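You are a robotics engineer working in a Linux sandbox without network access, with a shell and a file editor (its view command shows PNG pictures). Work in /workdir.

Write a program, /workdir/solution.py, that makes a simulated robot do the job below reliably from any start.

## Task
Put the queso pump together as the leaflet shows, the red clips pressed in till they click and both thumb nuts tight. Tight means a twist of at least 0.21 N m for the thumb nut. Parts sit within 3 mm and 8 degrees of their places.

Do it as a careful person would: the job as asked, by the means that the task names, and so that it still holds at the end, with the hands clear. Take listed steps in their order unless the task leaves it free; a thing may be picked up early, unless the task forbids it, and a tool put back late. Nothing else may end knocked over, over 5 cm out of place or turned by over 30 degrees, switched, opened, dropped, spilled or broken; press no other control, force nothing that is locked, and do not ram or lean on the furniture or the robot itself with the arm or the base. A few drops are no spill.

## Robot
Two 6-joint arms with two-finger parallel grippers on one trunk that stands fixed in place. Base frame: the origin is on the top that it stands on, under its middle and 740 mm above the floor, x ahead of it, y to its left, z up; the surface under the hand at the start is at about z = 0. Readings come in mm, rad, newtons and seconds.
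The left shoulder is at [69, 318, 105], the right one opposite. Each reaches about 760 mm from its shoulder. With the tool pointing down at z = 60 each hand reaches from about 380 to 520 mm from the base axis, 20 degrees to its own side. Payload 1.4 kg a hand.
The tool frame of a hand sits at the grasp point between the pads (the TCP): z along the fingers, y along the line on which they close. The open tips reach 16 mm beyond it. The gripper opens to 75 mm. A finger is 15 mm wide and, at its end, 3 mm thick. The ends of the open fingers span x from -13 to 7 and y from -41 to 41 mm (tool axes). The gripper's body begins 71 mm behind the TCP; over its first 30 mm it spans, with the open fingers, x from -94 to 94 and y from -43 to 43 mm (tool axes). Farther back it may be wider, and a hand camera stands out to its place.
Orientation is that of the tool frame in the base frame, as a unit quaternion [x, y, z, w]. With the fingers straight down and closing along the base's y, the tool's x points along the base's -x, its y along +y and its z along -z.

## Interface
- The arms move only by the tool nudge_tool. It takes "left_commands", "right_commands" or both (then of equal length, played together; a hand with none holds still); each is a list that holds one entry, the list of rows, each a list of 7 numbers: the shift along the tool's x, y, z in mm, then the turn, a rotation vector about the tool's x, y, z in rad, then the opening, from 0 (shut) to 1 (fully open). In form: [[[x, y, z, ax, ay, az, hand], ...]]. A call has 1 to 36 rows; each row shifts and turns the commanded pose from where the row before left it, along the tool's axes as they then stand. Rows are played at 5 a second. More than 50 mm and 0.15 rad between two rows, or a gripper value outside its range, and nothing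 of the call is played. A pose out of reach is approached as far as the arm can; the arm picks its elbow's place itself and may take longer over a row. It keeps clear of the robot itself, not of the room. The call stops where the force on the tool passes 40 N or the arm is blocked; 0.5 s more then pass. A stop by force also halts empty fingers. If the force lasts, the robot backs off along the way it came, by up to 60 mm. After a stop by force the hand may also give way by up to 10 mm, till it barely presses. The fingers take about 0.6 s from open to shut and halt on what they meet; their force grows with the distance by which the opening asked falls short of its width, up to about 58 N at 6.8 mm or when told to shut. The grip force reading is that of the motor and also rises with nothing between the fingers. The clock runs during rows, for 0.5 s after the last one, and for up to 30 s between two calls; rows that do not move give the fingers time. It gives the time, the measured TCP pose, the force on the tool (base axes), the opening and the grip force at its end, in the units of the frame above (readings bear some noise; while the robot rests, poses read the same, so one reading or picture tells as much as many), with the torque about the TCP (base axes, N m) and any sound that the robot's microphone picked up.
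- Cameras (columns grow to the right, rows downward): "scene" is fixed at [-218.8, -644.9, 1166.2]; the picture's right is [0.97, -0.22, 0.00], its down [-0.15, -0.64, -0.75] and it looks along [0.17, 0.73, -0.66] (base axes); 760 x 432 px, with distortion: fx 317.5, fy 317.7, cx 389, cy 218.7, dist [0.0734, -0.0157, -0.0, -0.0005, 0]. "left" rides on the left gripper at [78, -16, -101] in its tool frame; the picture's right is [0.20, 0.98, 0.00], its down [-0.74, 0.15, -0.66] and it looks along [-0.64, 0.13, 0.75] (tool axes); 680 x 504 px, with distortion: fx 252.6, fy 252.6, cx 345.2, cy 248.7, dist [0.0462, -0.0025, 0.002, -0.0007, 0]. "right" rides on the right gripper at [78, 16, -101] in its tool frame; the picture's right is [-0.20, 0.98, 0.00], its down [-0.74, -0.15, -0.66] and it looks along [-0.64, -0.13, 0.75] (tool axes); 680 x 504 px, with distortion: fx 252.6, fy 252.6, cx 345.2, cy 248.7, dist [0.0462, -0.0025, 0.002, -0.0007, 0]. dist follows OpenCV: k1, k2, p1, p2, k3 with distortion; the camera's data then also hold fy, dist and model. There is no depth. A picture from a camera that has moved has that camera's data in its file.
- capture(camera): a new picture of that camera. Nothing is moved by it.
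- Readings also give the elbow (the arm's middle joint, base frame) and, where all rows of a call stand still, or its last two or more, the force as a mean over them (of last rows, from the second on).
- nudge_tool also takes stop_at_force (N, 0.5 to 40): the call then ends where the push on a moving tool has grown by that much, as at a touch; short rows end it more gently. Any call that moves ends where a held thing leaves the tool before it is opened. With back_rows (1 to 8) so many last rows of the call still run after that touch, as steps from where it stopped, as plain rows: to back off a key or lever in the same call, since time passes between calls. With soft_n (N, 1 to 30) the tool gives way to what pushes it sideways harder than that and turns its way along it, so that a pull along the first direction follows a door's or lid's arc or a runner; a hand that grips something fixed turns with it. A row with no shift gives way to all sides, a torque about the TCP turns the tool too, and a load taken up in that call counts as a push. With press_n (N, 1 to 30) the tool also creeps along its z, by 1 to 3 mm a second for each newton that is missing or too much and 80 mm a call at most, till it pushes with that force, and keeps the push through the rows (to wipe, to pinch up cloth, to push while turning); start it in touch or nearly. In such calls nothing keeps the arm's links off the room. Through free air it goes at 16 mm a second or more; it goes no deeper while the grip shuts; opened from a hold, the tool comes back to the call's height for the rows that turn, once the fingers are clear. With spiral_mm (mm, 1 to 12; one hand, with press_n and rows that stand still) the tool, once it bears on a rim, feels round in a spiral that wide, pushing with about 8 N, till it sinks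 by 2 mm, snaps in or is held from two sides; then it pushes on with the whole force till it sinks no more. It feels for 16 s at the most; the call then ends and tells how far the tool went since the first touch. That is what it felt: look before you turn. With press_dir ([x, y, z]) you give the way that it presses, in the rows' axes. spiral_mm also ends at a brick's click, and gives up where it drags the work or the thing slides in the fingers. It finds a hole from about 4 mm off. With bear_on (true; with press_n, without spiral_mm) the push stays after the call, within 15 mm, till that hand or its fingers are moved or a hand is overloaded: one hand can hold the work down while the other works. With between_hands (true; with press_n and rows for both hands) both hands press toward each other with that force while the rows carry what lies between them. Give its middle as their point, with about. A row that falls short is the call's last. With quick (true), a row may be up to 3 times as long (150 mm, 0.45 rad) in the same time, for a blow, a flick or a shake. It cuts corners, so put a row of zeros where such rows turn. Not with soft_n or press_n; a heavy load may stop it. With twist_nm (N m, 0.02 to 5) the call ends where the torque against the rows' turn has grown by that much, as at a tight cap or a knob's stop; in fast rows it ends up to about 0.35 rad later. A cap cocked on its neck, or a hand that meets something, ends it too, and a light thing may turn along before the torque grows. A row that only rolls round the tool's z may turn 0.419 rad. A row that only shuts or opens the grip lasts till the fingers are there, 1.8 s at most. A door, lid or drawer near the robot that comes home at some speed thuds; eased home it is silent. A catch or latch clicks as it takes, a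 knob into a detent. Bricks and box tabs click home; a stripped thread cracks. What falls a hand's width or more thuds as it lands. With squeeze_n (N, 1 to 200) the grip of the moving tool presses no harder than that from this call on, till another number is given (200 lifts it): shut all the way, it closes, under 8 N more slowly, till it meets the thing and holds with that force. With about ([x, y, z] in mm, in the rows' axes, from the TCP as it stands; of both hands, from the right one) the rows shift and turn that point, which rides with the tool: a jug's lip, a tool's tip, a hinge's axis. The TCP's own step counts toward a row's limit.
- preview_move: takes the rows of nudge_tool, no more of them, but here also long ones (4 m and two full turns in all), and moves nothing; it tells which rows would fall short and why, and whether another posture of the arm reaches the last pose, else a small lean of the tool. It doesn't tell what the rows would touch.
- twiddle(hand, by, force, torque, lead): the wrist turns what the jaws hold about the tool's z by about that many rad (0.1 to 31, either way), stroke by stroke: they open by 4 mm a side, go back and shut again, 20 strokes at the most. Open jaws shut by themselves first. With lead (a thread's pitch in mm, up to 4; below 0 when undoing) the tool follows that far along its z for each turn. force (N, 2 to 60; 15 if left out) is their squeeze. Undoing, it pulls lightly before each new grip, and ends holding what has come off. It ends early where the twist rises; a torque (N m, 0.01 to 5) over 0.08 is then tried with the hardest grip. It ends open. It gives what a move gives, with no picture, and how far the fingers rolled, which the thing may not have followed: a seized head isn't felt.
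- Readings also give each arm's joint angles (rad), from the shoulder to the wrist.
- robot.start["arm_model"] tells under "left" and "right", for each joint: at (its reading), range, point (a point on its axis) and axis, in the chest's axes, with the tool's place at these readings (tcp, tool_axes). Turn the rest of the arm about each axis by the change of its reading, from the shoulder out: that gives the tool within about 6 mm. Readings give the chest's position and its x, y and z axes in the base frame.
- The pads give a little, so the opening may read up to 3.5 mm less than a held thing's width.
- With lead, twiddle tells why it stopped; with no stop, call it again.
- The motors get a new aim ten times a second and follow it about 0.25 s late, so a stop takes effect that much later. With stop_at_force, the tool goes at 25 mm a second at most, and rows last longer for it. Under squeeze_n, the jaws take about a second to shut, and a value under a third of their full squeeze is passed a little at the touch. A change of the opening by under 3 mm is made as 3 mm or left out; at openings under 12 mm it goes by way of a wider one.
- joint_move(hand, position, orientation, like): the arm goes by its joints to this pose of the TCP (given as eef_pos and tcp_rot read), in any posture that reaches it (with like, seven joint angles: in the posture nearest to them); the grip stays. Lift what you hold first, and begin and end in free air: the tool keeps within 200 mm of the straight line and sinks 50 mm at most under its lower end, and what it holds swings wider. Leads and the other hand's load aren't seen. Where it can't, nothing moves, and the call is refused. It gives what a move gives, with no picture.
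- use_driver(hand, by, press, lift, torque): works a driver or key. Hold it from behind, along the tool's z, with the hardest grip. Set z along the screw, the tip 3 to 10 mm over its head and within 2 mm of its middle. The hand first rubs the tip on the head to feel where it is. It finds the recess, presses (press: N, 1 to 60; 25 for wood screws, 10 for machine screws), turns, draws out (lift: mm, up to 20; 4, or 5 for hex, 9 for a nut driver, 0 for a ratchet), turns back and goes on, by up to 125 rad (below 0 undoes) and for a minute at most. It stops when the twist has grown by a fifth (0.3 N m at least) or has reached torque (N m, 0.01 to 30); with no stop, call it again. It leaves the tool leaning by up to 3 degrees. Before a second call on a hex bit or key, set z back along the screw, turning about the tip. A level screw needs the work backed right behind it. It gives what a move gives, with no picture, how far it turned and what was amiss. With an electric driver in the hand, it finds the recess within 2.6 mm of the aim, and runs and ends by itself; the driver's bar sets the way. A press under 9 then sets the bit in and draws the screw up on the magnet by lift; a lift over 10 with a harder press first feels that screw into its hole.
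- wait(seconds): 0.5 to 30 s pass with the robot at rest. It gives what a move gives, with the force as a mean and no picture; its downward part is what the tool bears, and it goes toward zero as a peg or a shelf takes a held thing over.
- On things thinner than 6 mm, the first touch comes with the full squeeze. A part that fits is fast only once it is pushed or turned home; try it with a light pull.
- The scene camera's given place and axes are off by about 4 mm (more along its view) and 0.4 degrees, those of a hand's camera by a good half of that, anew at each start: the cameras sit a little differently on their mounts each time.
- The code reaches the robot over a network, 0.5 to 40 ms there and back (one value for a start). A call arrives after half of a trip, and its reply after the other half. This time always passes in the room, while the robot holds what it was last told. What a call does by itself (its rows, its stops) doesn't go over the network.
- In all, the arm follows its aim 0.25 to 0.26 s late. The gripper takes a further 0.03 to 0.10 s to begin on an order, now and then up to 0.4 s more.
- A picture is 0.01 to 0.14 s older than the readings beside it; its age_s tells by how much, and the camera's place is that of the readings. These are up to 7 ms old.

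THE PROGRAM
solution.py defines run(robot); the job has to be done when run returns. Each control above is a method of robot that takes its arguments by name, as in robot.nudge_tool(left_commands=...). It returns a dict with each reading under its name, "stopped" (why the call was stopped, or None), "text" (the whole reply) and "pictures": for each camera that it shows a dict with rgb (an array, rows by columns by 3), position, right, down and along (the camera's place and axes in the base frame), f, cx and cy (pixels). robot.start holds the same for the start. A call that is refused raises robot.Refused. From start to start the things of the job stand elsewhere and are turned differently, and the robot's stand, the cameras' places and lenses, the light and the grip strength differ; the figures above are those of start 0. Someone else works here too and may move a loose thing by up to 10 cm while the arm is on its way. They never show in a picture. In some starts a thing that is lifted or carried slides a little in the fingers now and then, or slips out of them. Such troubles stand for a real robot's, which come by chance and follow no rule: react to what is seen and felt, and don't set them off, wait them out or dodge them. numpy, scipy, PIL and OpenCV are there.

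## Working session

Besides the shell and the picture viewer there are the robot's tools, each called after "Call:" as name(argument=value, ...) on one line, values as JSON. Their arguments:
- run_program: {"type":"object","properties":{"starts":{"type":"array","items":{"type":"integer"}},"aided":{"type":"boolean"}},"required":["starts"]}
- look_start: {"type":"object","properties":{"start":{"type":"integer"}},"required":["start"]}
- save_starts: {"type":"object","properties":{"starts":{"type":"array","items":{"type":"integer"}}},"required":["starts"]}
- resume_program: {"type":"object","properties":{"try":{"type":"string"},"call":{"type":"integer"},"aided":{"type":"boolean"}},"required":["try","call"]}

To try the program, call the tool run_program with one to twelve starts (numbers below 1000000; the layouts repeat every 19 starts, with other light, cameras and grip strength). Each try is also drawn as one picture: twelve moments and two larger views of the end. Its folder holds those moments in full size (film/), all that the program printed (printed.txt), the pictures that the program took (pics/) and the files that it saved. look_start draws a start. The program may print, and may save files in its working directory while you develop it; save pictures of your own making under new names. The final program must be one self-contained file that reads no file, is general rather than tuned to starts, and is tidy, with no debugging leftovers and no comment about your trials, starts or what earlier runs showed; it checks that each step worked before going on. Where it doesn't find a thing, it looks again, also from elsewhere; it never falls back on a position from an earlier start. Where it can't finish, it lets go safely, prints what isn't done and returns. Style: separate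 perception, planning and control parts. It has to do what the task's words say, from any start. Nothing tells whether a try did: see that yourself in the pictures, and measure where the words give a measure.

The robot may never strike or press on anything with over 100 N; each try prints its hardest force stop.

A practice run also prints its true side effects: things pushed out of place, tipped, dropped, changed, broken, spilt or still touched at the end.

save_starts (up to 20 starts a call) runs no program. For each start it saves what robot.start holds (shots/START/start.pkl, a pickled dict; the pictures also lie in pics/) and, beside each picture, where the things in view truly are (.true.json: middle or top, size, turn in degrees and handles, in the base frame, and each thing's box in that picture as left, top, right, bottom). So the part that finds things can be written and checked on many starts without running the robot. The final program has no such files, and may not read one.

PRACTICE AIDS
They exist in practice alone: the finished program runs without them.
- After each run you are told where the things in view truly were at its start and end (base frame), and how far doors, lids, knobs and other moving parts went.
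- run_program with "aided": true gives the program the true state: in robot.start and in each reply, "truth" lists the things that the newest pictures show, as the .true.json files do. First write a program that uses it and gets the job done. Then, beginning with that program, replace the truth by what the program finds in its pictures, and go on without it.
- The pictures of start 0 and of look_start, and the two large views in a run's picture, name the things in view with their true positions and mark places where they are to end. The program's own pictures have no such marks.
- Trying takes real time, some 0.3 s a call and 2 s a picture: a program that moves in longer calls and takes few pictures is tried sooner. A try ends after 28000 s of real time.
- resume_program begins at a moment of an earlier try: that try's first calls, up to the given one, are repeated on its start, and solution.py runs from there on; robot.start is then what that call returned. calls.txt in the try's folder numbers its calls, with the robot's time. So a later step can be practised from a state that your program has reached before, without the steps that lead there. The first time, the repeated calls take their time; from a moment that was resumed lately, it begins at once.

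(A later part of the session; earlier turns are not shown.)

```bash
cd /workdir; ls; wc -l src/*; cat build.py; ls dev runs | head -120
```

```text
all_truth.txt
build.py
dev
pics
runs
shots
solution.py
src
start0
v.png
    35 src/00_head.py
    92 src/10_geometry.py
   292 src/20_shapes.py
   130 src/25_parts.py
   119 src/30_kinematics.py
   238 src/40_picture.py
   133 src/42_housing.py
    81 src/44_site.py
   179 src/46_parts.py
    84 src/48_tracking.py
   178 src/50_terrain.py
   175 src/55_grasping.py
    54 src/58_views.py
   151 src/70_control.py
   136 src/75_touch.py
    87 src/80_crew.py
   112 src/82_finding.py
   193 src/85_handling.py
    91 src/90_job.py
  2560 total
"""joins src/*.py into one program; with a name, appends that development hook"""
import glob,sys
code='\n\n'.join(open(f).read().rstrip()+'\n' for f in sorted(glob.glob('/workdir/src/[0-9]*.py')))
open('/workdir/dev/pump.py','w').write(code)
if len(sys.argv)>1:
    if sys.argv[1]=='final': open('/workdir/solution.py','w').write(code)
    else: open('/workdir/solution.py','w').write("import os\nos.environ['OMP_NUM_THREADS']='1'\n"+code+'\n\n'+open(f'/workdir/dev/{sys.argv[1]}.py').read())
dev:
__pycache__
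arm0.py
ba.py
ba0.py
ba1.py
ba2.py
ba3.py
ba4.py
both.sh
cal1.py
cal11.pkl
cal2.py
cam.py
ck.py
data.py
fake.py
fing.py
fr.py
h_clip.py
h_collect.py
h_job.py
h_nut.py
h_prev.py
hook.py
kin.py
mont.py
ov.py
pump.py
rec.py
sights.pkl
t_cal.py
t_model.py
t_parts.py
t_plan.py
t_seat.py
t_sight.py
watch.py
x11.pkl

runs:
002_start10
003_start11
004_start11
005_start11
006_start11
007_start0
007_start1
008_start10
008_start12
008_start16
008_start17
008_start2
008_start3
008_start4
008_start5
008_start6
008_start7
008_start8
008_start9
009_start0
010_start6
010_start8
011_start6
012_start6
013_start6
014_start6
015_start1
015_start11
015_start12
015_start13
015_start14
015_start15
015_start17
015_start18
015_start3
015_start5
015_start8
015_start9
```

```bash
cd /workdir; cat src/00_head.py src/10_geometry.py src/20_shapes.py src/25_parts.py src/30_kinematics.py
```

```text
"""Puts the queso pump together with two soft arms and their hand cameras.

Lengths are in mm, angles in rad, and a pose is a 4 x 4 matrix.  The parts of the program:

  Geometry    poses.
  Shapes      the pump's parts, the furniture and the hand, as convex solids with their edges.
  Kinematics  where an arm truly is, given its readings, and how to get it somewhere.
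  Perception  finds things in pictures and fits their edges; calibrates the arms on the housing.
  Planning    chooses grasps, places to turn a part over, views and paths that touch nothing.
  Control     plays paths on the soft joints, grips and presses.
  Job         the leaflet's steps, each one checked before the next.
"""
from copy import copy
from dataclasses import dataclass, field, replace
from functools import cached_property, lru_cache

import cv2
import numpy as np
from numpy.linalg import norm
from scipy.spatial import ConvexHull
from scipy.spatial.transform import Rotation

DEG = np.pi / 180


class Setback(Exception):
    """A step did not work out; the message says what was seen or felt."""


class Astray(Setback):
    """The housing is no longer where it was."""


class Lost(Exception):
    """The job cannot be finished."""
# ----------------------------------------------------------------------------------------------
# Geometry
# ----------------------------------------------------------------------------------------------

X, Y, Z = np.eye(3)


def unit(vectors):
    return vectors / np.maximum(norm(vectors, axis=-1, keepdims=True), 1e-9)


def shift(by):
    """The pose, or stack of poses, that only shifts."""
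    by = np.asarray(by, float)
    poses = np.tile(np.eye(4), by.shape[:-1] + (1, 1))
    poses[..., :3, 3] = by
    return poses


def turn(axis, angles=1.0):
    """The pose, or stack of poses, that only turns: by the rotation vectors axis * angles."""
    vectors = np.asarray(axis, float) * np.asarray(angles, float)[..., None]
    poses = shift(np.zeros_like(vectors))
    matrices = Rotation.from_rotvec(vectors.reshape(-1, 3)).as_matrix()
    poses[..., :3, :3] = matrices.reshape(vectors.shape + (3,))
    return poses


def turn_of(poses):
    """The rotation vectors of poses."""
    matrices = poses[..., :3, :3]
    return Rotation.from_matrix(matrices.reshape(-1, 3, 3)).as_rotvec().reshape(matrices.shape[:-1])


def place_of(poses):
    return poses[..., :3, 3]


def tilt_of(poses):
    """How far the z axes of poses lean from straight up."""
    return np.arccos(np.clip(poses[..., 2, 2], -1, 1))


def yaw_of(poses):
    return np.arctan2(poses[..., 1, 0] - poses[..., 0, 1], poses[..., 0, 0] + poses[..., 1, 1])


def inverse(poses):
    return np.linalg.inv(poses)


def apply(poses, points):
    """Points carried by a pose, or by each pose of a stack."""
    points = np.asarray(points, float)
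    if points.ndim == 1:
        return poses[..., :3, :3] @ points + place_of(poses)
    return points @ np.swapaxes(poses[..., :3, :3], -1, -2) + place_of(poses)[..., None, :]


def turn_between(start, end):
    """The shortest turn that takes one direction into another."""
    axis = np.cross(start, end)
    angles = np.arctan2(norm(axis, axis=-1), np.sum(start * end, axis=-1))
    return turn(unit(axis + 1e-7 * Y), angles)


def moved(pose, step, pivot):
    """A pose turned about a point by step[:3] and then shifted by step[3:]."""
    return shift(pivot + step[3:]) @ turn(step[:3]) @ shift(-pivot) @ pose


def step_between(start, end, point):
    """The turn between two poses and the shift of a point that rides with them."""
    return np.concatenate([turn_of(end @ inverse(start)),
                           apply(end, point) - apply(start, point)], axis=-1)


def ring(radius, angles, centre=(0, 0)):
    return np.asarray(centre) + radius * np.c_[np.cos(angles), np.sin(angles)]


def around(count):
    """Angles spread evenly over a full turn."""
    return np.arange(count) * 2 * np.pi / count


def lifted(outline, z):
    return np.c_[np.asarray(outline, float), np.full(len(outline), float(z))]


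def rectangle(x0, x1, y0, y1):
    return np.array([(x0, y0), (x1, y0), (x1, y1), (x0, y1)], float)
# ----------------------------------------------------------------------------------------------
# Shapes
# ----------------------------------------------------------------------------------------------

class Body:
    """A rigid thing: a union of convex solids, and the lines that a camera sees of it."""

    def __init__(self, spacing=2.5):
        self.spacing = spacing
        self.solids = []
        self.lines = []

    def solid(self, *corners):
        self.solids.append(np.vstack(corners))

    def line(self, start, end, radius=0.0):
        """A sharp edge or, with a radius, the two flanks of a rod with this axis."""
        start, end = np.asarray(start, float), np.asarray(end, float)
        count = max(1, round(norm(end - start) / self.spacing))
        for part in (np.arange(count) + 0.5) / count:
            for flank in {radius, -radius}:
                self.lines.append([*(start + part * (end - start)), *(end - start) / count, flank])

    def outline(self, corners, z, closed=True):
        corners = lifted(corners, z)
        for start, end in zip(corners, np.roll(corners, -1, 0)[:None if closed else -1]):
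            self.line(start, end)

    def arc(self, radius, z, centre=(0, 0), span=2 * np.pi, thickness=0.0):
        """A round edge, or the flanks of a bent rod; its middle lies toward +x."""
        count = max(8, round(radius * span / self.spacing))
        for angle in ((np.arange(count) + 0.5) / count - 0.5) * span:
            along = np.array([-np.sin(angle), np.cos(angle), 0]) * radius * span / count
            for flank in {thickness, -thickness}:
                self.lines.append([*ring(radius, [angle], centre)[0], z, *along, flank])

    def block(self, corners, z0, z1):
        """A prism whose edges are not drawn."""
        self.solid(lifted(corners, z0), lifted(corners, z1))

    def prism(self, corners, z0, z1):
        self.block(corners, z0, z1)
        self.outline(corners, z0)
        self.outline(corners, z1)
        for corner in corners:
            self.line((*corner, z0), (*corner, z1))

    def cylinder(self, radius, z0, z1, centre=(0, 0), bore=None):
        self.block(ring(radius, around(12 if radius < 9 else 20), centre), z0, z1)
        self.line((*centre, z0), (*centre, z1), radius)
        for z in (z0, z1):
            self.arc(radius, z, centre)
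            if bore:
                self.arc(bore, z, centre)

    @cached_property
    def corners(self):
        return np.vstack(self.solids)

    @cached_property
    def middle(self):
        return (self.corners.min(0) + self.corners.max(0)) / 2

    @cached_property
    def radius(self):
        return norm(self.corners - self.middle, axis=1).max()

    @cached_property
    def samples(self):
        return np.array(self.lines)

    @cached_property
    def faces(self):
        """The planes of all solids, and the index at which each solid's planes begin."""
        planes = [np.unique(ConvexHull(s).equations.round(3), axis=0) for s in self.solids]
        return np.vstack(planes).astype('f4'), np.cumsum([0] + [len(p) for p in planes[:-1]])

    def hides(self, points, eye, grown=-0.35):
        """For each point, whether the body stands between it and the eye."""
        rays = points - eye
        nearest = np.clip(rays @ (self.middle - eye) / np.sum(rays * rays, 1), 0, 1)
        hidden = norm(eye + nearest[:, None] * rays - self.middle, axis=1) < self.radius + 1
        if hidden.any():
            planes, firsts = self.faces
            at_point = planes[:, :3] @ points[hidden].T.astype('f4') + (planes[:, 3:] - grown)
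            at_eye = planes[:, :3] @ eye[:, None].astype('f4') + (planes[:, 3:] - grown)
            crossing = at_point / (at_point - at_eye + 1e-9)
            enters = np.where(at_point > 0, np.where(at_eye > 0, 2, crossing), 0)
            leaves = np.where(at_eye > 0, crossing, 1)
            hidden[hidden] = (np.maximum.reduceat(enters, firsts) < np.minimum.reduceat(leaves, firsts)).any(0)
        return hidden

    def edges(self, eye):
        """Points on the edges that show from an eye, and the piece of edge each stands for."""
        points, pieces, flank = self.samples[:, :3], self.samples[:, 3:6], self.samples[:, 6:]
        along = unit(pieces)
        toward = eye - points
        toward -= along * np.sum(toward * along, 1, keepdims=True)
        sine = np.clip(flank / (norm(toward, axis=1, keepdims=True) + 1e-6), -1, 1)
        toward = unit(toward)
        points = points + flank * (sine * toward + np.sqrt(1 - sine ** 2) * np.cross(along, toward))
        shown = ~self.hides(points, eye)
        return points[shown], pieces[shown]

    def skin(self, spacing):
        """Points spread over the surface."""
        points = []
        for corners in self.solids:
            for a, b, c in corners[ConvexHull(corners).simplices]:
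                steps = np.linspace(0, 1, 2 + int(2 * max(norm(b - a), norm(c - a)) / spacing))
                s, t = (grid.ravel() for grid in np.meshgrid(steps, steps))
                inside = s + t <= 1.0001
                points.append(a + np.outer(s[inside], b - a) + np.outer(t[inside], c - a))
        points = np.vstack([self.corners] + points)
        return points[np.unique(np.floor(points / spacing), axis=0, return_index=True)[1]]


# The housing's frame lies at the foot of the shaft, with x toward the round end of the race.
FLOOR, LEDGE, RACE_TOP, SHAFT_TOP, POST_TOP, STUD_TOP = 40.0, 58.0, 74.0, 89.3, 98.0, 116.0
CAVITY, RACE_INSIDE, RACE_OUTSIDE = 32.3, 47.65, 56.2
TUBE_BEND, TUBE_LEG = 39.5, 117.5
SLOT_X, POST_Y = -78.0, 72.0
PINS = rectangle(-15, 15, -15, 15)
BOARD_TOP = 12.0
LEAFLET_ON_BOARD = shift((74.5, 0, BOARD_TOP))


def housing_body():
    body = Body(spacing=3.0)
    front, back, width = -92.15, -63.8, 62.1
    slot0, slot1, channel0, channel1, notch0, notch1 = -84.45, -71.65, 31.85, 47.2, 23.1, 55.9
    body.block(rectangle(-95, 71, -85.5, 85.5), 0, FLOOR - 1.5)
    body.block(rectangle(-93.5, 69.5, -84, 84), 0, FLOOR)
    body.block(rectangle(front, back, -width, width), FLOOR, LEDGE)
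    bend = np.linspace(-np.pi / 2, np.pi / 2, 11)
    for inner, outer, top in ((CAVITY, RACE_OUTSIDE, LEDGE), (RACE_INSIDE, RACE_OUTSIDE, RACE_TOP)):
        for angles in zip(bend, bend[1:]):
            body.block(np.vstack([ring(inner + 0.3, angles), ring(outer, angles)]), FLOOR, top)
        for side in (1, -1):
            body.block(rectangle(back - 1, 1, side * inner, side * outer), FLOOR, top)
    body.block(rectangle(front, back, -notch0, notch0), LEDGE - 1, RACE_TOP)
    for x0, x1 in ((front, slot0), (slot1, back)):
        body.block(rectangle(x0, x1, -channel0, channel0), LEDGE - 1, RACE_TOP)
        for side in (1, -1):
            body.block(rectangle(x0, x1, side * channel1, side * width), LEDGE - 1, RACE_TOP)
    for side in (1, -1):
        mirror = np.array([1, side])
        body.block(rectangle(front, back, notch1, width) * mirror, LEDGE - 1, RACE_TOP)
        wall = [(0, RACE_OUTSIDE), (back, RACE_OUTSIDE), (back, width), (front, width),
                (front, channel1), (slot0, channel1), (slot0, notch1), (slot1, notch1),
                (slot1, RACE_INSIDE), (0, RACE_INSIDE)]
        island = [(front, 0), (front, channel0), (slot0, channel0), (slot0, notch0), (slot1, notch0),
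                  (slot1, channel0), (back, channel0), (back, 0)]
        body.outline(wall * mirror, RACE_TOP, closed=False)
        body.outline(island * mirror, RACE_TOP, closed=False)
        body.line((back, side * CAVITY, LEDGE), (0, side * CAVITY, LEDGE))
        body.line((front, side * channel0, LEDGE), (front, side * channel1, LEDGE))
        for x in (front, back):
            body.line((x, side * width, FLOOR), (x, side * width, RACE_TOP))
        body.cylinder(8, FLOOR, POST_TOP, (0, side * POST_Y))
        body.cylinder(2.55, POST_TOP, STUD_TOP, (0, side * POST_Y))
    for radius, z in ((RACE_OUTSIDE, RACE_TOP), (RACE_INSIDE, RACE_TOP), (CAVITY, LEDGE)):
        body.arc(radius, z, span=np.pi)
    body.prism(rectangle(-5, 5, -5, 5), FLOOR, SHAFT_TOP - 3)
    body.prism(rectangle(-3.5, 3.5, -3.5, 3.5), SHAFT_TOP - 0.8, SHAFT_TOP)
    return body


def ring_body(radius, bore, height):
    body = Body(spacing=1.8)
    body.cylinder(radius, 0, height, bore=bore)
    return body


def rotor_body():
    body = Body(spacing=2.2)
    body.cylinder(29, 0, 5)
    body.cylinder(10.3, 5, 25)
    body.outline(rectangle(-5.3, 5.3, -5.3, 5.3), 25)
    for pin in PINS:
        body.block(ring(3, around(8), pin), 5, 32)
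        body.line((*pin, 5), (*pin, 31), 3)
        body.arc(1.6, 33.6, pin)
    return body


def retainer_body():
    body = Body(spacing=2.0)
    body.cylinder(11.5, 0, 20)
    body.outline(rectangle(-5.3, 5.3, -5.3, 5.3), 20)
    for pin in PINS:
        body.cylinder(7.3, 0, 5.6, pin, bore=3.4)
        spoke = apply(turn(Z, np.arctan2(pin[1], pin[0])), lifted(rectangle(9, 17, -4.2, 4.2), 0))
        body.prism(spoke[:, :2], 0, 5.6)
    return body


def tube_body():
    body = Body(spacing=4.0)
    section = ring(7, around(8), (TUBE_BEND, 7))
    section = np.c_[section[:, 0], np.zeros(8), section[:, 1]]
    sections = apply(turn(Z, np.linspace(-np.pi / 2, np.pi / 2, 9)), section)
    sections = [sections[0] - TUBE_LEG * X, *sections, sections[-1] - TUBE_LEG * X]
    for pair in zip(sections, sections[1:]):
        body.solid(*pair)
    body.arc(TUBE_BEND, 7, span=np.pi, thickness=7)
    for y in (TUBE_BEND, -TUBE_BEND):
        body.line((-TUBE_LEG, y, 7), (0, y, 7), 7)
        rim = np.c_[np.full(10, -TUBE_LEG), ring(7.1, around(10), (y, 7))]
        for pair in zip(rim, np.roll(rim, 1, 0)):
            body.line(*pair)
    return body


def clip_body():
    """Stands on its legs, which lie apart along y."""
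    body = Body(spacing=2.0)
    body.block(rectangle(-6, 6, -16, 16), 15, 33)
    half = np.array([(16, 33), (16, 1.5), (14.5, 0), (8, 0), (8, 15)])
    profile = np.vstack([half, half[::-1] * (-1, 1)])
    for side in (1, -1):
        leg = np.vstack([half * (side, 1), [(side * 8, 33)]])
        body.solid(*(np.c_[np.full(len(leg), x), leg] for x in (-6, 6)))
    for start, end in zip(profile, np.roll(profile, -1, 0)):
        body.line((-6, *start), (6, *start))
        for x in (-6, 6):
            body.line((x, *start), (x, *end))
    return body


def cover_body():
    body = Body(spacing=3.5)
    body.prism(rectangle(-60, 60, -86, 86), 24, 28)
    body.prism(rectangle(-5.4, 5.4, -23.4, 23.4), 28, 46)
    bend = ring(56, np.linspace(-np.pi / 2, np.pi / 2, 9))
    body.block(np.vstack([bend, [(-60, 56), (-60, -56)]]), 0, 24)
    for y in (POST_Y, -POST_Y):
        body.arc(3.75, 28, (0, y))
    return body


def nut_body():
    """Stands on its collar."""
    body = Body(spacing=1.8)
    body.cylinder(14.7, 5, 18, bore=3.0)
    body.cylinder(9, 0, 5, bore=3.0)
    return body


def board_body():
    body = Body(spacing=12.0)
    body.prism(rectangle(-270, 270, -330, 330), 0, BOARD_TOP)
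    return body


def leaflet_body():
    """The leaflet on its stand: a wedge with the frame at the middle of its lower front edge."""
    body = Body(spacing=12.0)
    face = np.array([(0, -210, 0), (0, 210, 0), (193, 210, 265), (193, -210, 265)])
    body.solid(face, face * (1, 1, 0))
    for pair in zip(face, np.roll(face, 1, 0)):
        body.line(*pair)
    return body


HOUSING, BOARD, LEAFLET = housing_body(), board_body(), leaflet_body()

FULL_OPENING = 75.0
FINGERTIP = np.array([-1.0, 0.0, 16.0])
# A finger's sections in the tool frame: z, least and greatest x, thickness.
FINGER = ((16, -7, 5, 3), (0, -15, 7.5, 5.5), (-12, -21, 9, 8), (-30, -34, 10, 16.5),
          (-50, -48, 10, 27), (-62, -66, 10, 29))


def fingers_body(opening, sections=FINGER):
    body = Body()
    for side in (1, -1):
        cuts = [lifted(rectangle(x0, x1, side * opening / 2, side * (opening / 2 + thick)), z)
                for z, x0, x1, thick in sections]
        for pair in zip(cuts, cuts[1:]):
            body.solid(*pair)
    return body


@lru_cache(maxsize=None)
def hand_body(opening, sections=FINGER):
    """The fingers, their slides and the gripper's body."""
    body = fingers_body(opening, sections)
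    body.block(rectangle(-92, 10, -opening / 2 - 29, opening / 2 + 29), -71, -62)
    body.block(rectangle(-94, 6, -45, 45), -105, -71)
    body.block(ring(33, around(12), (-44, 0)), -195, -105)
    return body
# ----------------------------------------------------------------------------------------------
# The pump's parts: how each can lie, where it is held and where it goes
# ----------------------------------------------------------------------------------------------

DOWN = turn(Y, np.pi)


@dataclass(eq=False)
class Grasp:
    """A pose of the tool in a part's frame, the width held, and how unwelcome the grasp is."""
    pose: np.ndarray
    width: float
    cost: float = 0.0
    mounting_cost: float = 0.0       # on top of that, for putting the part in with it


def grasps(spot, width, leans, beyond, yaw=0.0, mounting_cost=0.0, roll=0.0):
    """Grasps whose fingers close on a spot along y, turned by yaw and roll, and lean about that line.

    The fingertips reach past the spot by one of the lengths in beyond, the first being best.
    """
    return [Grasp(shift(spot) @ turn(Z, yaw * DEG) @ turn(X, roll * DEG) @ turn(Y, lean * DEG) @ DOWN @ shift(reach * Z - FINGERTIP),
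                  width, 0.3 * rank, mounting_cost)
            for lean in leans for rank, reach in enumerate(beyond)]


@dataclass(eq=False)
class Kind:
    """A kind of part.  Its frame lies at the middle of its underside as it is put in."""
    name: str
    body: Body
    mark: tuple                      # a colour, the outlines that have it from above, their height
    seats: np.ndarray                # its poses in the housing's frame
    entry: float                     # how far above its seat it first meets what guides it
    grasps: list
    alike: int = 1                   # in how many turns about its z it is the same; 0: in all
    reversible: bool = False         # whether it may go in either way up
    rests: tuple = (np.eye(4),)      # the ways in which it can lie on a level top
    squeeze: float = 30.0

    @cached_property
    def symmetries(self):
        turns = turn(Z, around(self.alike or 24))
        over = shift(self.body.middle) @ turn(Y, np.pi) @ shift(-self.body.middle)
        return np.vstack([turns, over @ turns]) if self.reversible else turns

    @cached_property
    def skin(self):
        return self.body.skin(6.0)

    @property
    def large(self):
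        return self.body.radius > 60

    def laid(self, turns, centre, height):
        """Poses with these turns, the part's middle over a centre and its lowest point at a height."""
        poses = turns @ shift(-self.body.middle)
        lowest = apply(poses, self.body.corners)[..., 2].min(-1)
        return shift(np.multiply.outer(height - lowest, Z) + (*centre[:2], 0)) @ poses

    def lying(self, step):
        """All the turns in which the part can rest, a step of yaw apart."""
        turns = []
        for rest in self.rests:
            alike = self.alike if abs(rest[2, 2]) > 0.5 else 2 if self.reversible else 1
            turns.append(turn(Z, np.arange(0, 2 * np.pi / alike - 1e-6, step) if alike else np.zeros(1)) @ rest)
        return np.vstack(turns)

    def tumbled(self, step):
        """Turns that cover every way in which the part may lean, about a step apart."""
        steepest = np.pi / 2 if self.reversible else np.pi if len(self.rests) > 1 else np.pi / 3
        spins = turn(Z, np.arange(0, 2 * np.pi / self.alike - 1e-6, step) if self.alike else np.zeros(1))
        return np.vstack([turn(Z, way) @ turn(Y, lean) @ spins for lean in np.arange(step, steepest + 0.1, step)
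                          for way in around(round(2 * np.pi * np.sin(lean) / step))])

    def rests_flat(self, pose):
        return any(abs(pose[2, :3] @ rest[2, :3]) > 0.999 if self.alike else abs(abs(pose[2, 2]) - abs(rest[2, 2])) < 1e-3 + 0.03 * (abs(rest[2, 2]) < 0.5)
                   for rest in self.rests)

    def lowest(self, pose):
        """The middle of the end that points down."""
        return 2 * self.body.middle * Z * (pose[2, 2] < 0)

    def nearest_alike(self, pose, other):
        """Of the poses that are the same as one for this part, that which is turned most like another."""
        poses = pose @ self.symmetries
        pose = poses[np.sum(poses[:, :3, :3] * other[:3, :3], axis=(1, 2)).argmax()]
        return pose if self.alike else pose @ turn(Z, yaw_of(inverse(pose) @ other))

    def tidied(self, pose):
        """The same pose, with a round part spun so that its y is level."""
        if self.alike or abs(pose[2, 2]) > 0.9995:
            return pose
        return pose @ turn(Z, np.arctan2(-pose[2, 1], -pose[2, 0]))


def seats_at(height, places=((0, 0),)):
    return shift(lifted(places, height))


def disc(radius):
    return [ring(radius, around(16))]


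UPRIGHT, ON_SIDE, UPSIDE_DOWN = np.eye(4), turn(Y, np.pi / 2), turn(Y, np.pi)
SLIGHT, ALL_ROUND = range(-40, 41, 10), range(-180, 180, 10)

BUSH = Kind('bush', ring_body(17.5, 8.3, 9), ('golden', disc(17), 9), seats_at(FLOOR), SHAFT_TOP - FLOOR,
            grasps((0, 0, 4.5), 35, SLIGHT, (2.5, 1, -0.5, -2)), alike=0, reversible=True)
ROTOR = Kind('rotor', rotor_body(), ('black', disc(29), 6), seats_at(49), SHAFT_TOP - 49,
             grasps((0, 0, 22), 48.4, SLIGHT, (6, 2), yaw=45), alike=4, squeeze=40.0)
ROLLER = Kind('roller', ring_body(9.7, 3.25, 20), ('white', disc(10), 17), seats_at(54, PINS), 29,
              grasps((0, 0, 12), 19.4, range(-140, 141, 10), (4.5, 2.5)), alike=0, reversible=True,
              rests=(UPRIGHT, ON_SIDE))
RETAINER = Kind('retainer', retainer_body(), ('blue', disc(20), 8), seats_at(74), SHAFT_TOP - 74,
                [grasp for yaw in range(0, 90, 15) for grasp in grasps((0, 0, 15), 23, SLIGHT, (4,), yaw)], alike=4)
TUBE = Kind('tube', tube_body(), ('golden', [solid[:, :2] for solid in tube_body().solids], 7), seats_at(LEDGE), RACE_TOP - LEDGE,
            [grasp for y in (TUBE_BEND, -TUBE_BEND) for yaw in (0, 180) for x in (-108, -111, -60, -15)
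             for grasp in grasps((x, y, 7), 14, SLIGHT, (4.5, 2.5), yaw)], squeeze=40.0)
CLIP = Kind('clip', clip_body(), ('red', disc(16), 10), seats_at(LEDGE, [(SLOT_X, TUBE_BEND), (SLOT_X, -TUBE_BEND)]), RACE_TOP - LEDGE,
            grasps((0, 0, 24), 32, ALL_ROUND, (3, 1, -1, -2.5), mounting_cost=8) + grasps((0, 0, 27), 12, ALL_ROUND, (5,), yaw=90)
            + [grasp for roll in (90, -90) for grasp in grasps((0, 0, 16.5), 33, range(40, 141, 10), (3, 1, -1), roll=roll)], alike=2,
            rests=(UPRIGHT, ON_SIDE, UPSIDE_DOWN, turn(X, np.pi / 2)))
COVER = Kind('cover', cover_body(), ('black', [rectangle(-6, 6, -23, 23)], 38), seats_at(RACE_TOP), STUD_TOP - POST_TOP,
             [grasp for yaw, width in ((0, 46.8), (90, 10.8), (180, 46.8), (270, 10.8))
              for grasp in grasps((0, 0, 38), width, range(-30, 31, 10), (5,), yaw)], squeeze=45.0)
NUT = Kind('nut', nut_body(), ('black or golden', disc(15), 14), seats_at(POST_TOP + 4, [(0, POST_Y), (0, -POST_Y)]), STUD_TOP - POST_TOP - 4,
           grasps((0, 0, 11.5), 29.5, ALL_ROUND, (4.5, 2.5)), alike=0, rests=(UPRIGHT, ON_SIDE, UPSIDE_DOWN))
THREAD, PITCH = 6.5, 1.0             # a nut slips over the rest of its stud
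STEPS = (BUSH, ROTOR, ROLLER, RETAINER, TUBE, CLIP, COVER, NUT)
# ----------------------------------------------------------------------------------------------
# Kinematics
# ----------------------------------------------------------------------------------------------

# An arm with its upper arm upright and the tool straight ahead: each joint's axis and its
# place from the joint before.  All angles in this program count from that posture.
AXES = (Z, Y, Y, Y, Z, X)
LINKS = np.array([(0, 0, 0), (20, 0, 105), (0, 0, 264), (245, 0, 60), (74, 0, 0), (0, 0, 0)], float)
TOOL = shift((166.3, 0, -44)) @ turn(Y, np.pi / 2)
UPRIGHT_READING = np.array([0, 0, np.pi / 2, 0, np.pi / 2, 0])
READ_JOINTS = [0, 1, 3, 4, 5, 6]
MIRROR = {'left': np.array([-1, 1, 1, 1, 1, -1]), 'right': np.array([1, 1, 1, 1, -1, 1])}
FOOT = {'left': np.array([60.0, 300.0, 0.0]), 'right': np.array([60.0, -300.0, 0.0])}
# The weight of each link in N, and its middle in that link's frame.
WEIGHTS = ((1, 14.4, (0, 0, 132)), (2, 9.6, (122, 0, 30)), (3, 4.6, (37, 0, 20)),
           (4, 3.9, (35, 0, 0)), (5, 6.9, (66, 0, 0)))
STIFFNESS = np.array([80.0, 80.0, 80.0, 10.0, 10.0, 10.0])


def link_frames(joints):
    """The frames of the six links and of the tool, from the arm's foot."""
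    frames, frame = [], np.eye(4)
    for index, (axis, link) in enumerate(zip(AXES, LINKS)):
        frame = frame @ shift(link) @ turn(axis, joints[..., index])
        frames.append(frame)
    return frames + [frame @ TOOL]


def joints_for(tools):
    """The angles that put the tool at poses taken from the arm's foot; NaN where too far."""
    hands = tools @ inverse(TOOL)
    x, y, z = np.moveaxis(place_of(hands), -1, 0)
    swing = np.arctan2(y, x)
    wrist = turn(Z, -swing) @ hands
    pitch = np.arctan2(-wrist[..., 2, 0], wrist[..., 0, 0]) % (2 * np.pi)
    pitch = np.where(pitch > 1.25 * np.pi, pitch - 2 * np.pi, pitch)
    out = np.hypot(x, y) - LINKS[1, 0] - LINKS[4, 0] * np.cos(pitch)
    up = z - LINKS[1, 2] + LINKS[4, 0] * np.sin(pitch)
    upper, fore, span = norm(LINKS[2]), norm(LINKS[3]), np.hypot(out, up)
    with np.errstate(invalid='ignore'):
        shoulder = np.arctan2(out, up) - np.arccos((upper ** 2 + span ** 2 - fore ** 2) / (2 * upper * span))
        elbow = np.arccos((span ** 2 - upper ** 2 - fore ** 2) / (2 * upper * fore))
    elbow = elbow - np.arctan2(LINKS[3, 0], LINKS[3, 2])
    return np.stack([swing, shoulder, elbow, pitch - shoulder - elbow,
                     np.arcsin(np.clip(wrist[..., 1, 0], -1, 1)),
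                     np.arctan2(-wrist[..., 1, 2], wrist[..., 1, 1])], axis=-1)


def jacobian(joints):
    """How the tool turns (rows 0 to 2) and shifts (rows 3 to 5) with each joint."""
    frames = link_frames(joints)
    axes = np.array([frame[:3, :3] @ axis for frame, axis in zip(frames, AXES)])
    return np.c_[axes, np.cross(axes, place_of(frames[6]) - place_of(np.array(frames[:6])))].T


def gravity_torques(joints):
    """What the arm's own weight puts on each joint, in N m."""
    frames = link_frames(joints)
    torques = np.zeros(np.shape(joints))
    for link, weight, middle in WEIGHTS:
        for index in range(1, link + 1):
            lever = apply(frames[link], middle) - place_of(frames[index])
            axis = frames[index][..., :3, :3] @ AXES[index]
            torques[..., index] += np.sum(np.cross(lever, -weight * Z) * axis, -1) / 1000
    return torques


class ArmModel:
    """One arm, with the errors that lie between its motors' readings and its true pose.

    The errors come six at a time: the joints' zeros, the turn and shift of the arm's foot,
    those of the camera's mount, the joints' give in rad per N m, and their play.
    """

    GIVE = np.array([0, 0.6, 0.5, 4, 3, 3]) * 1e-3
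    PLAY = np.array([0.15, 0.15, 0.15, 0.15, 0.11, 0.07]) * DEG
    USUAL = np.r_[np.zeros(7), -0.85 * DEG, np.zeros(10), GIVE, PLAY]
    SPREAD = np.r_[np.array([1, 1, 1, 3, 3, 3, 0.3, 0.3, 0.1]) * DEG, 12, 6, 5,
                   np.full(3, 0.3 * DEG), np.full(3, 2.0), GIVE / 2 + 1e-5, PLAY / 2]

    def __init__(self, side, ranges, mount, sample_picture):
        self.side, self.mount, self.sample_picture = side, mount, sample_picture
        limits = (np.array(ranges)[READ_JOINTS].T - UPRIGHT_READING) * MIRROR[side]
        self.low, self.high = limits.min(0), limits.max(0)
        self.errors = self.USUAL.copy()

    @property
    def foot(self):
        return shift(FOOT[self.side] + self.errors[9:12]) @ turn(self.errors[6:9])

    @property
    def camera(self):
        """The camera's pose in the tool frame."""
        return moved(self.mount, self.errors[12:18], place_of(self.mount))

    def slip(self, joints, heading):
        """True angles less read ones, after the motors last went the way of heading (-1 to 1)."""
        load = gravity_torques(joints)
        slack = np.clip(load / 0.05 - heading, -1, 1)
        return self.errors[:6] + self.errors[18:24] * load + self.errors[24:] * slack

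    def tool(self, joints):
        return self.foot @ link_frames(joints)[6]

    def solve(self, tools):
        return joints_for(inverse(self.foot) @ tools)

    def room(self, joints):
        """How far true angles stay from the nearest limit; below zero if out of reach."""
        zero = self.errors[:6]
        room = np.minimum(joints - self.low - np.maximum(zero, 0), self.high + np.minimum(zero, 0) - joints)
        return np.nan_to_num(room.min(-1), nan=-1.0)

    def raised(self, joints, height):
        """The posture with the tool higher by so much and the wrist's joints as they were."""
        joints = joints.copy()
        for _ in range(4):
            joints[1:3] += np.linalg.lstsq(jacobian(joints)[3:, 1:3], height / 4 * Z, rcond=None)[0]
        return joints
```

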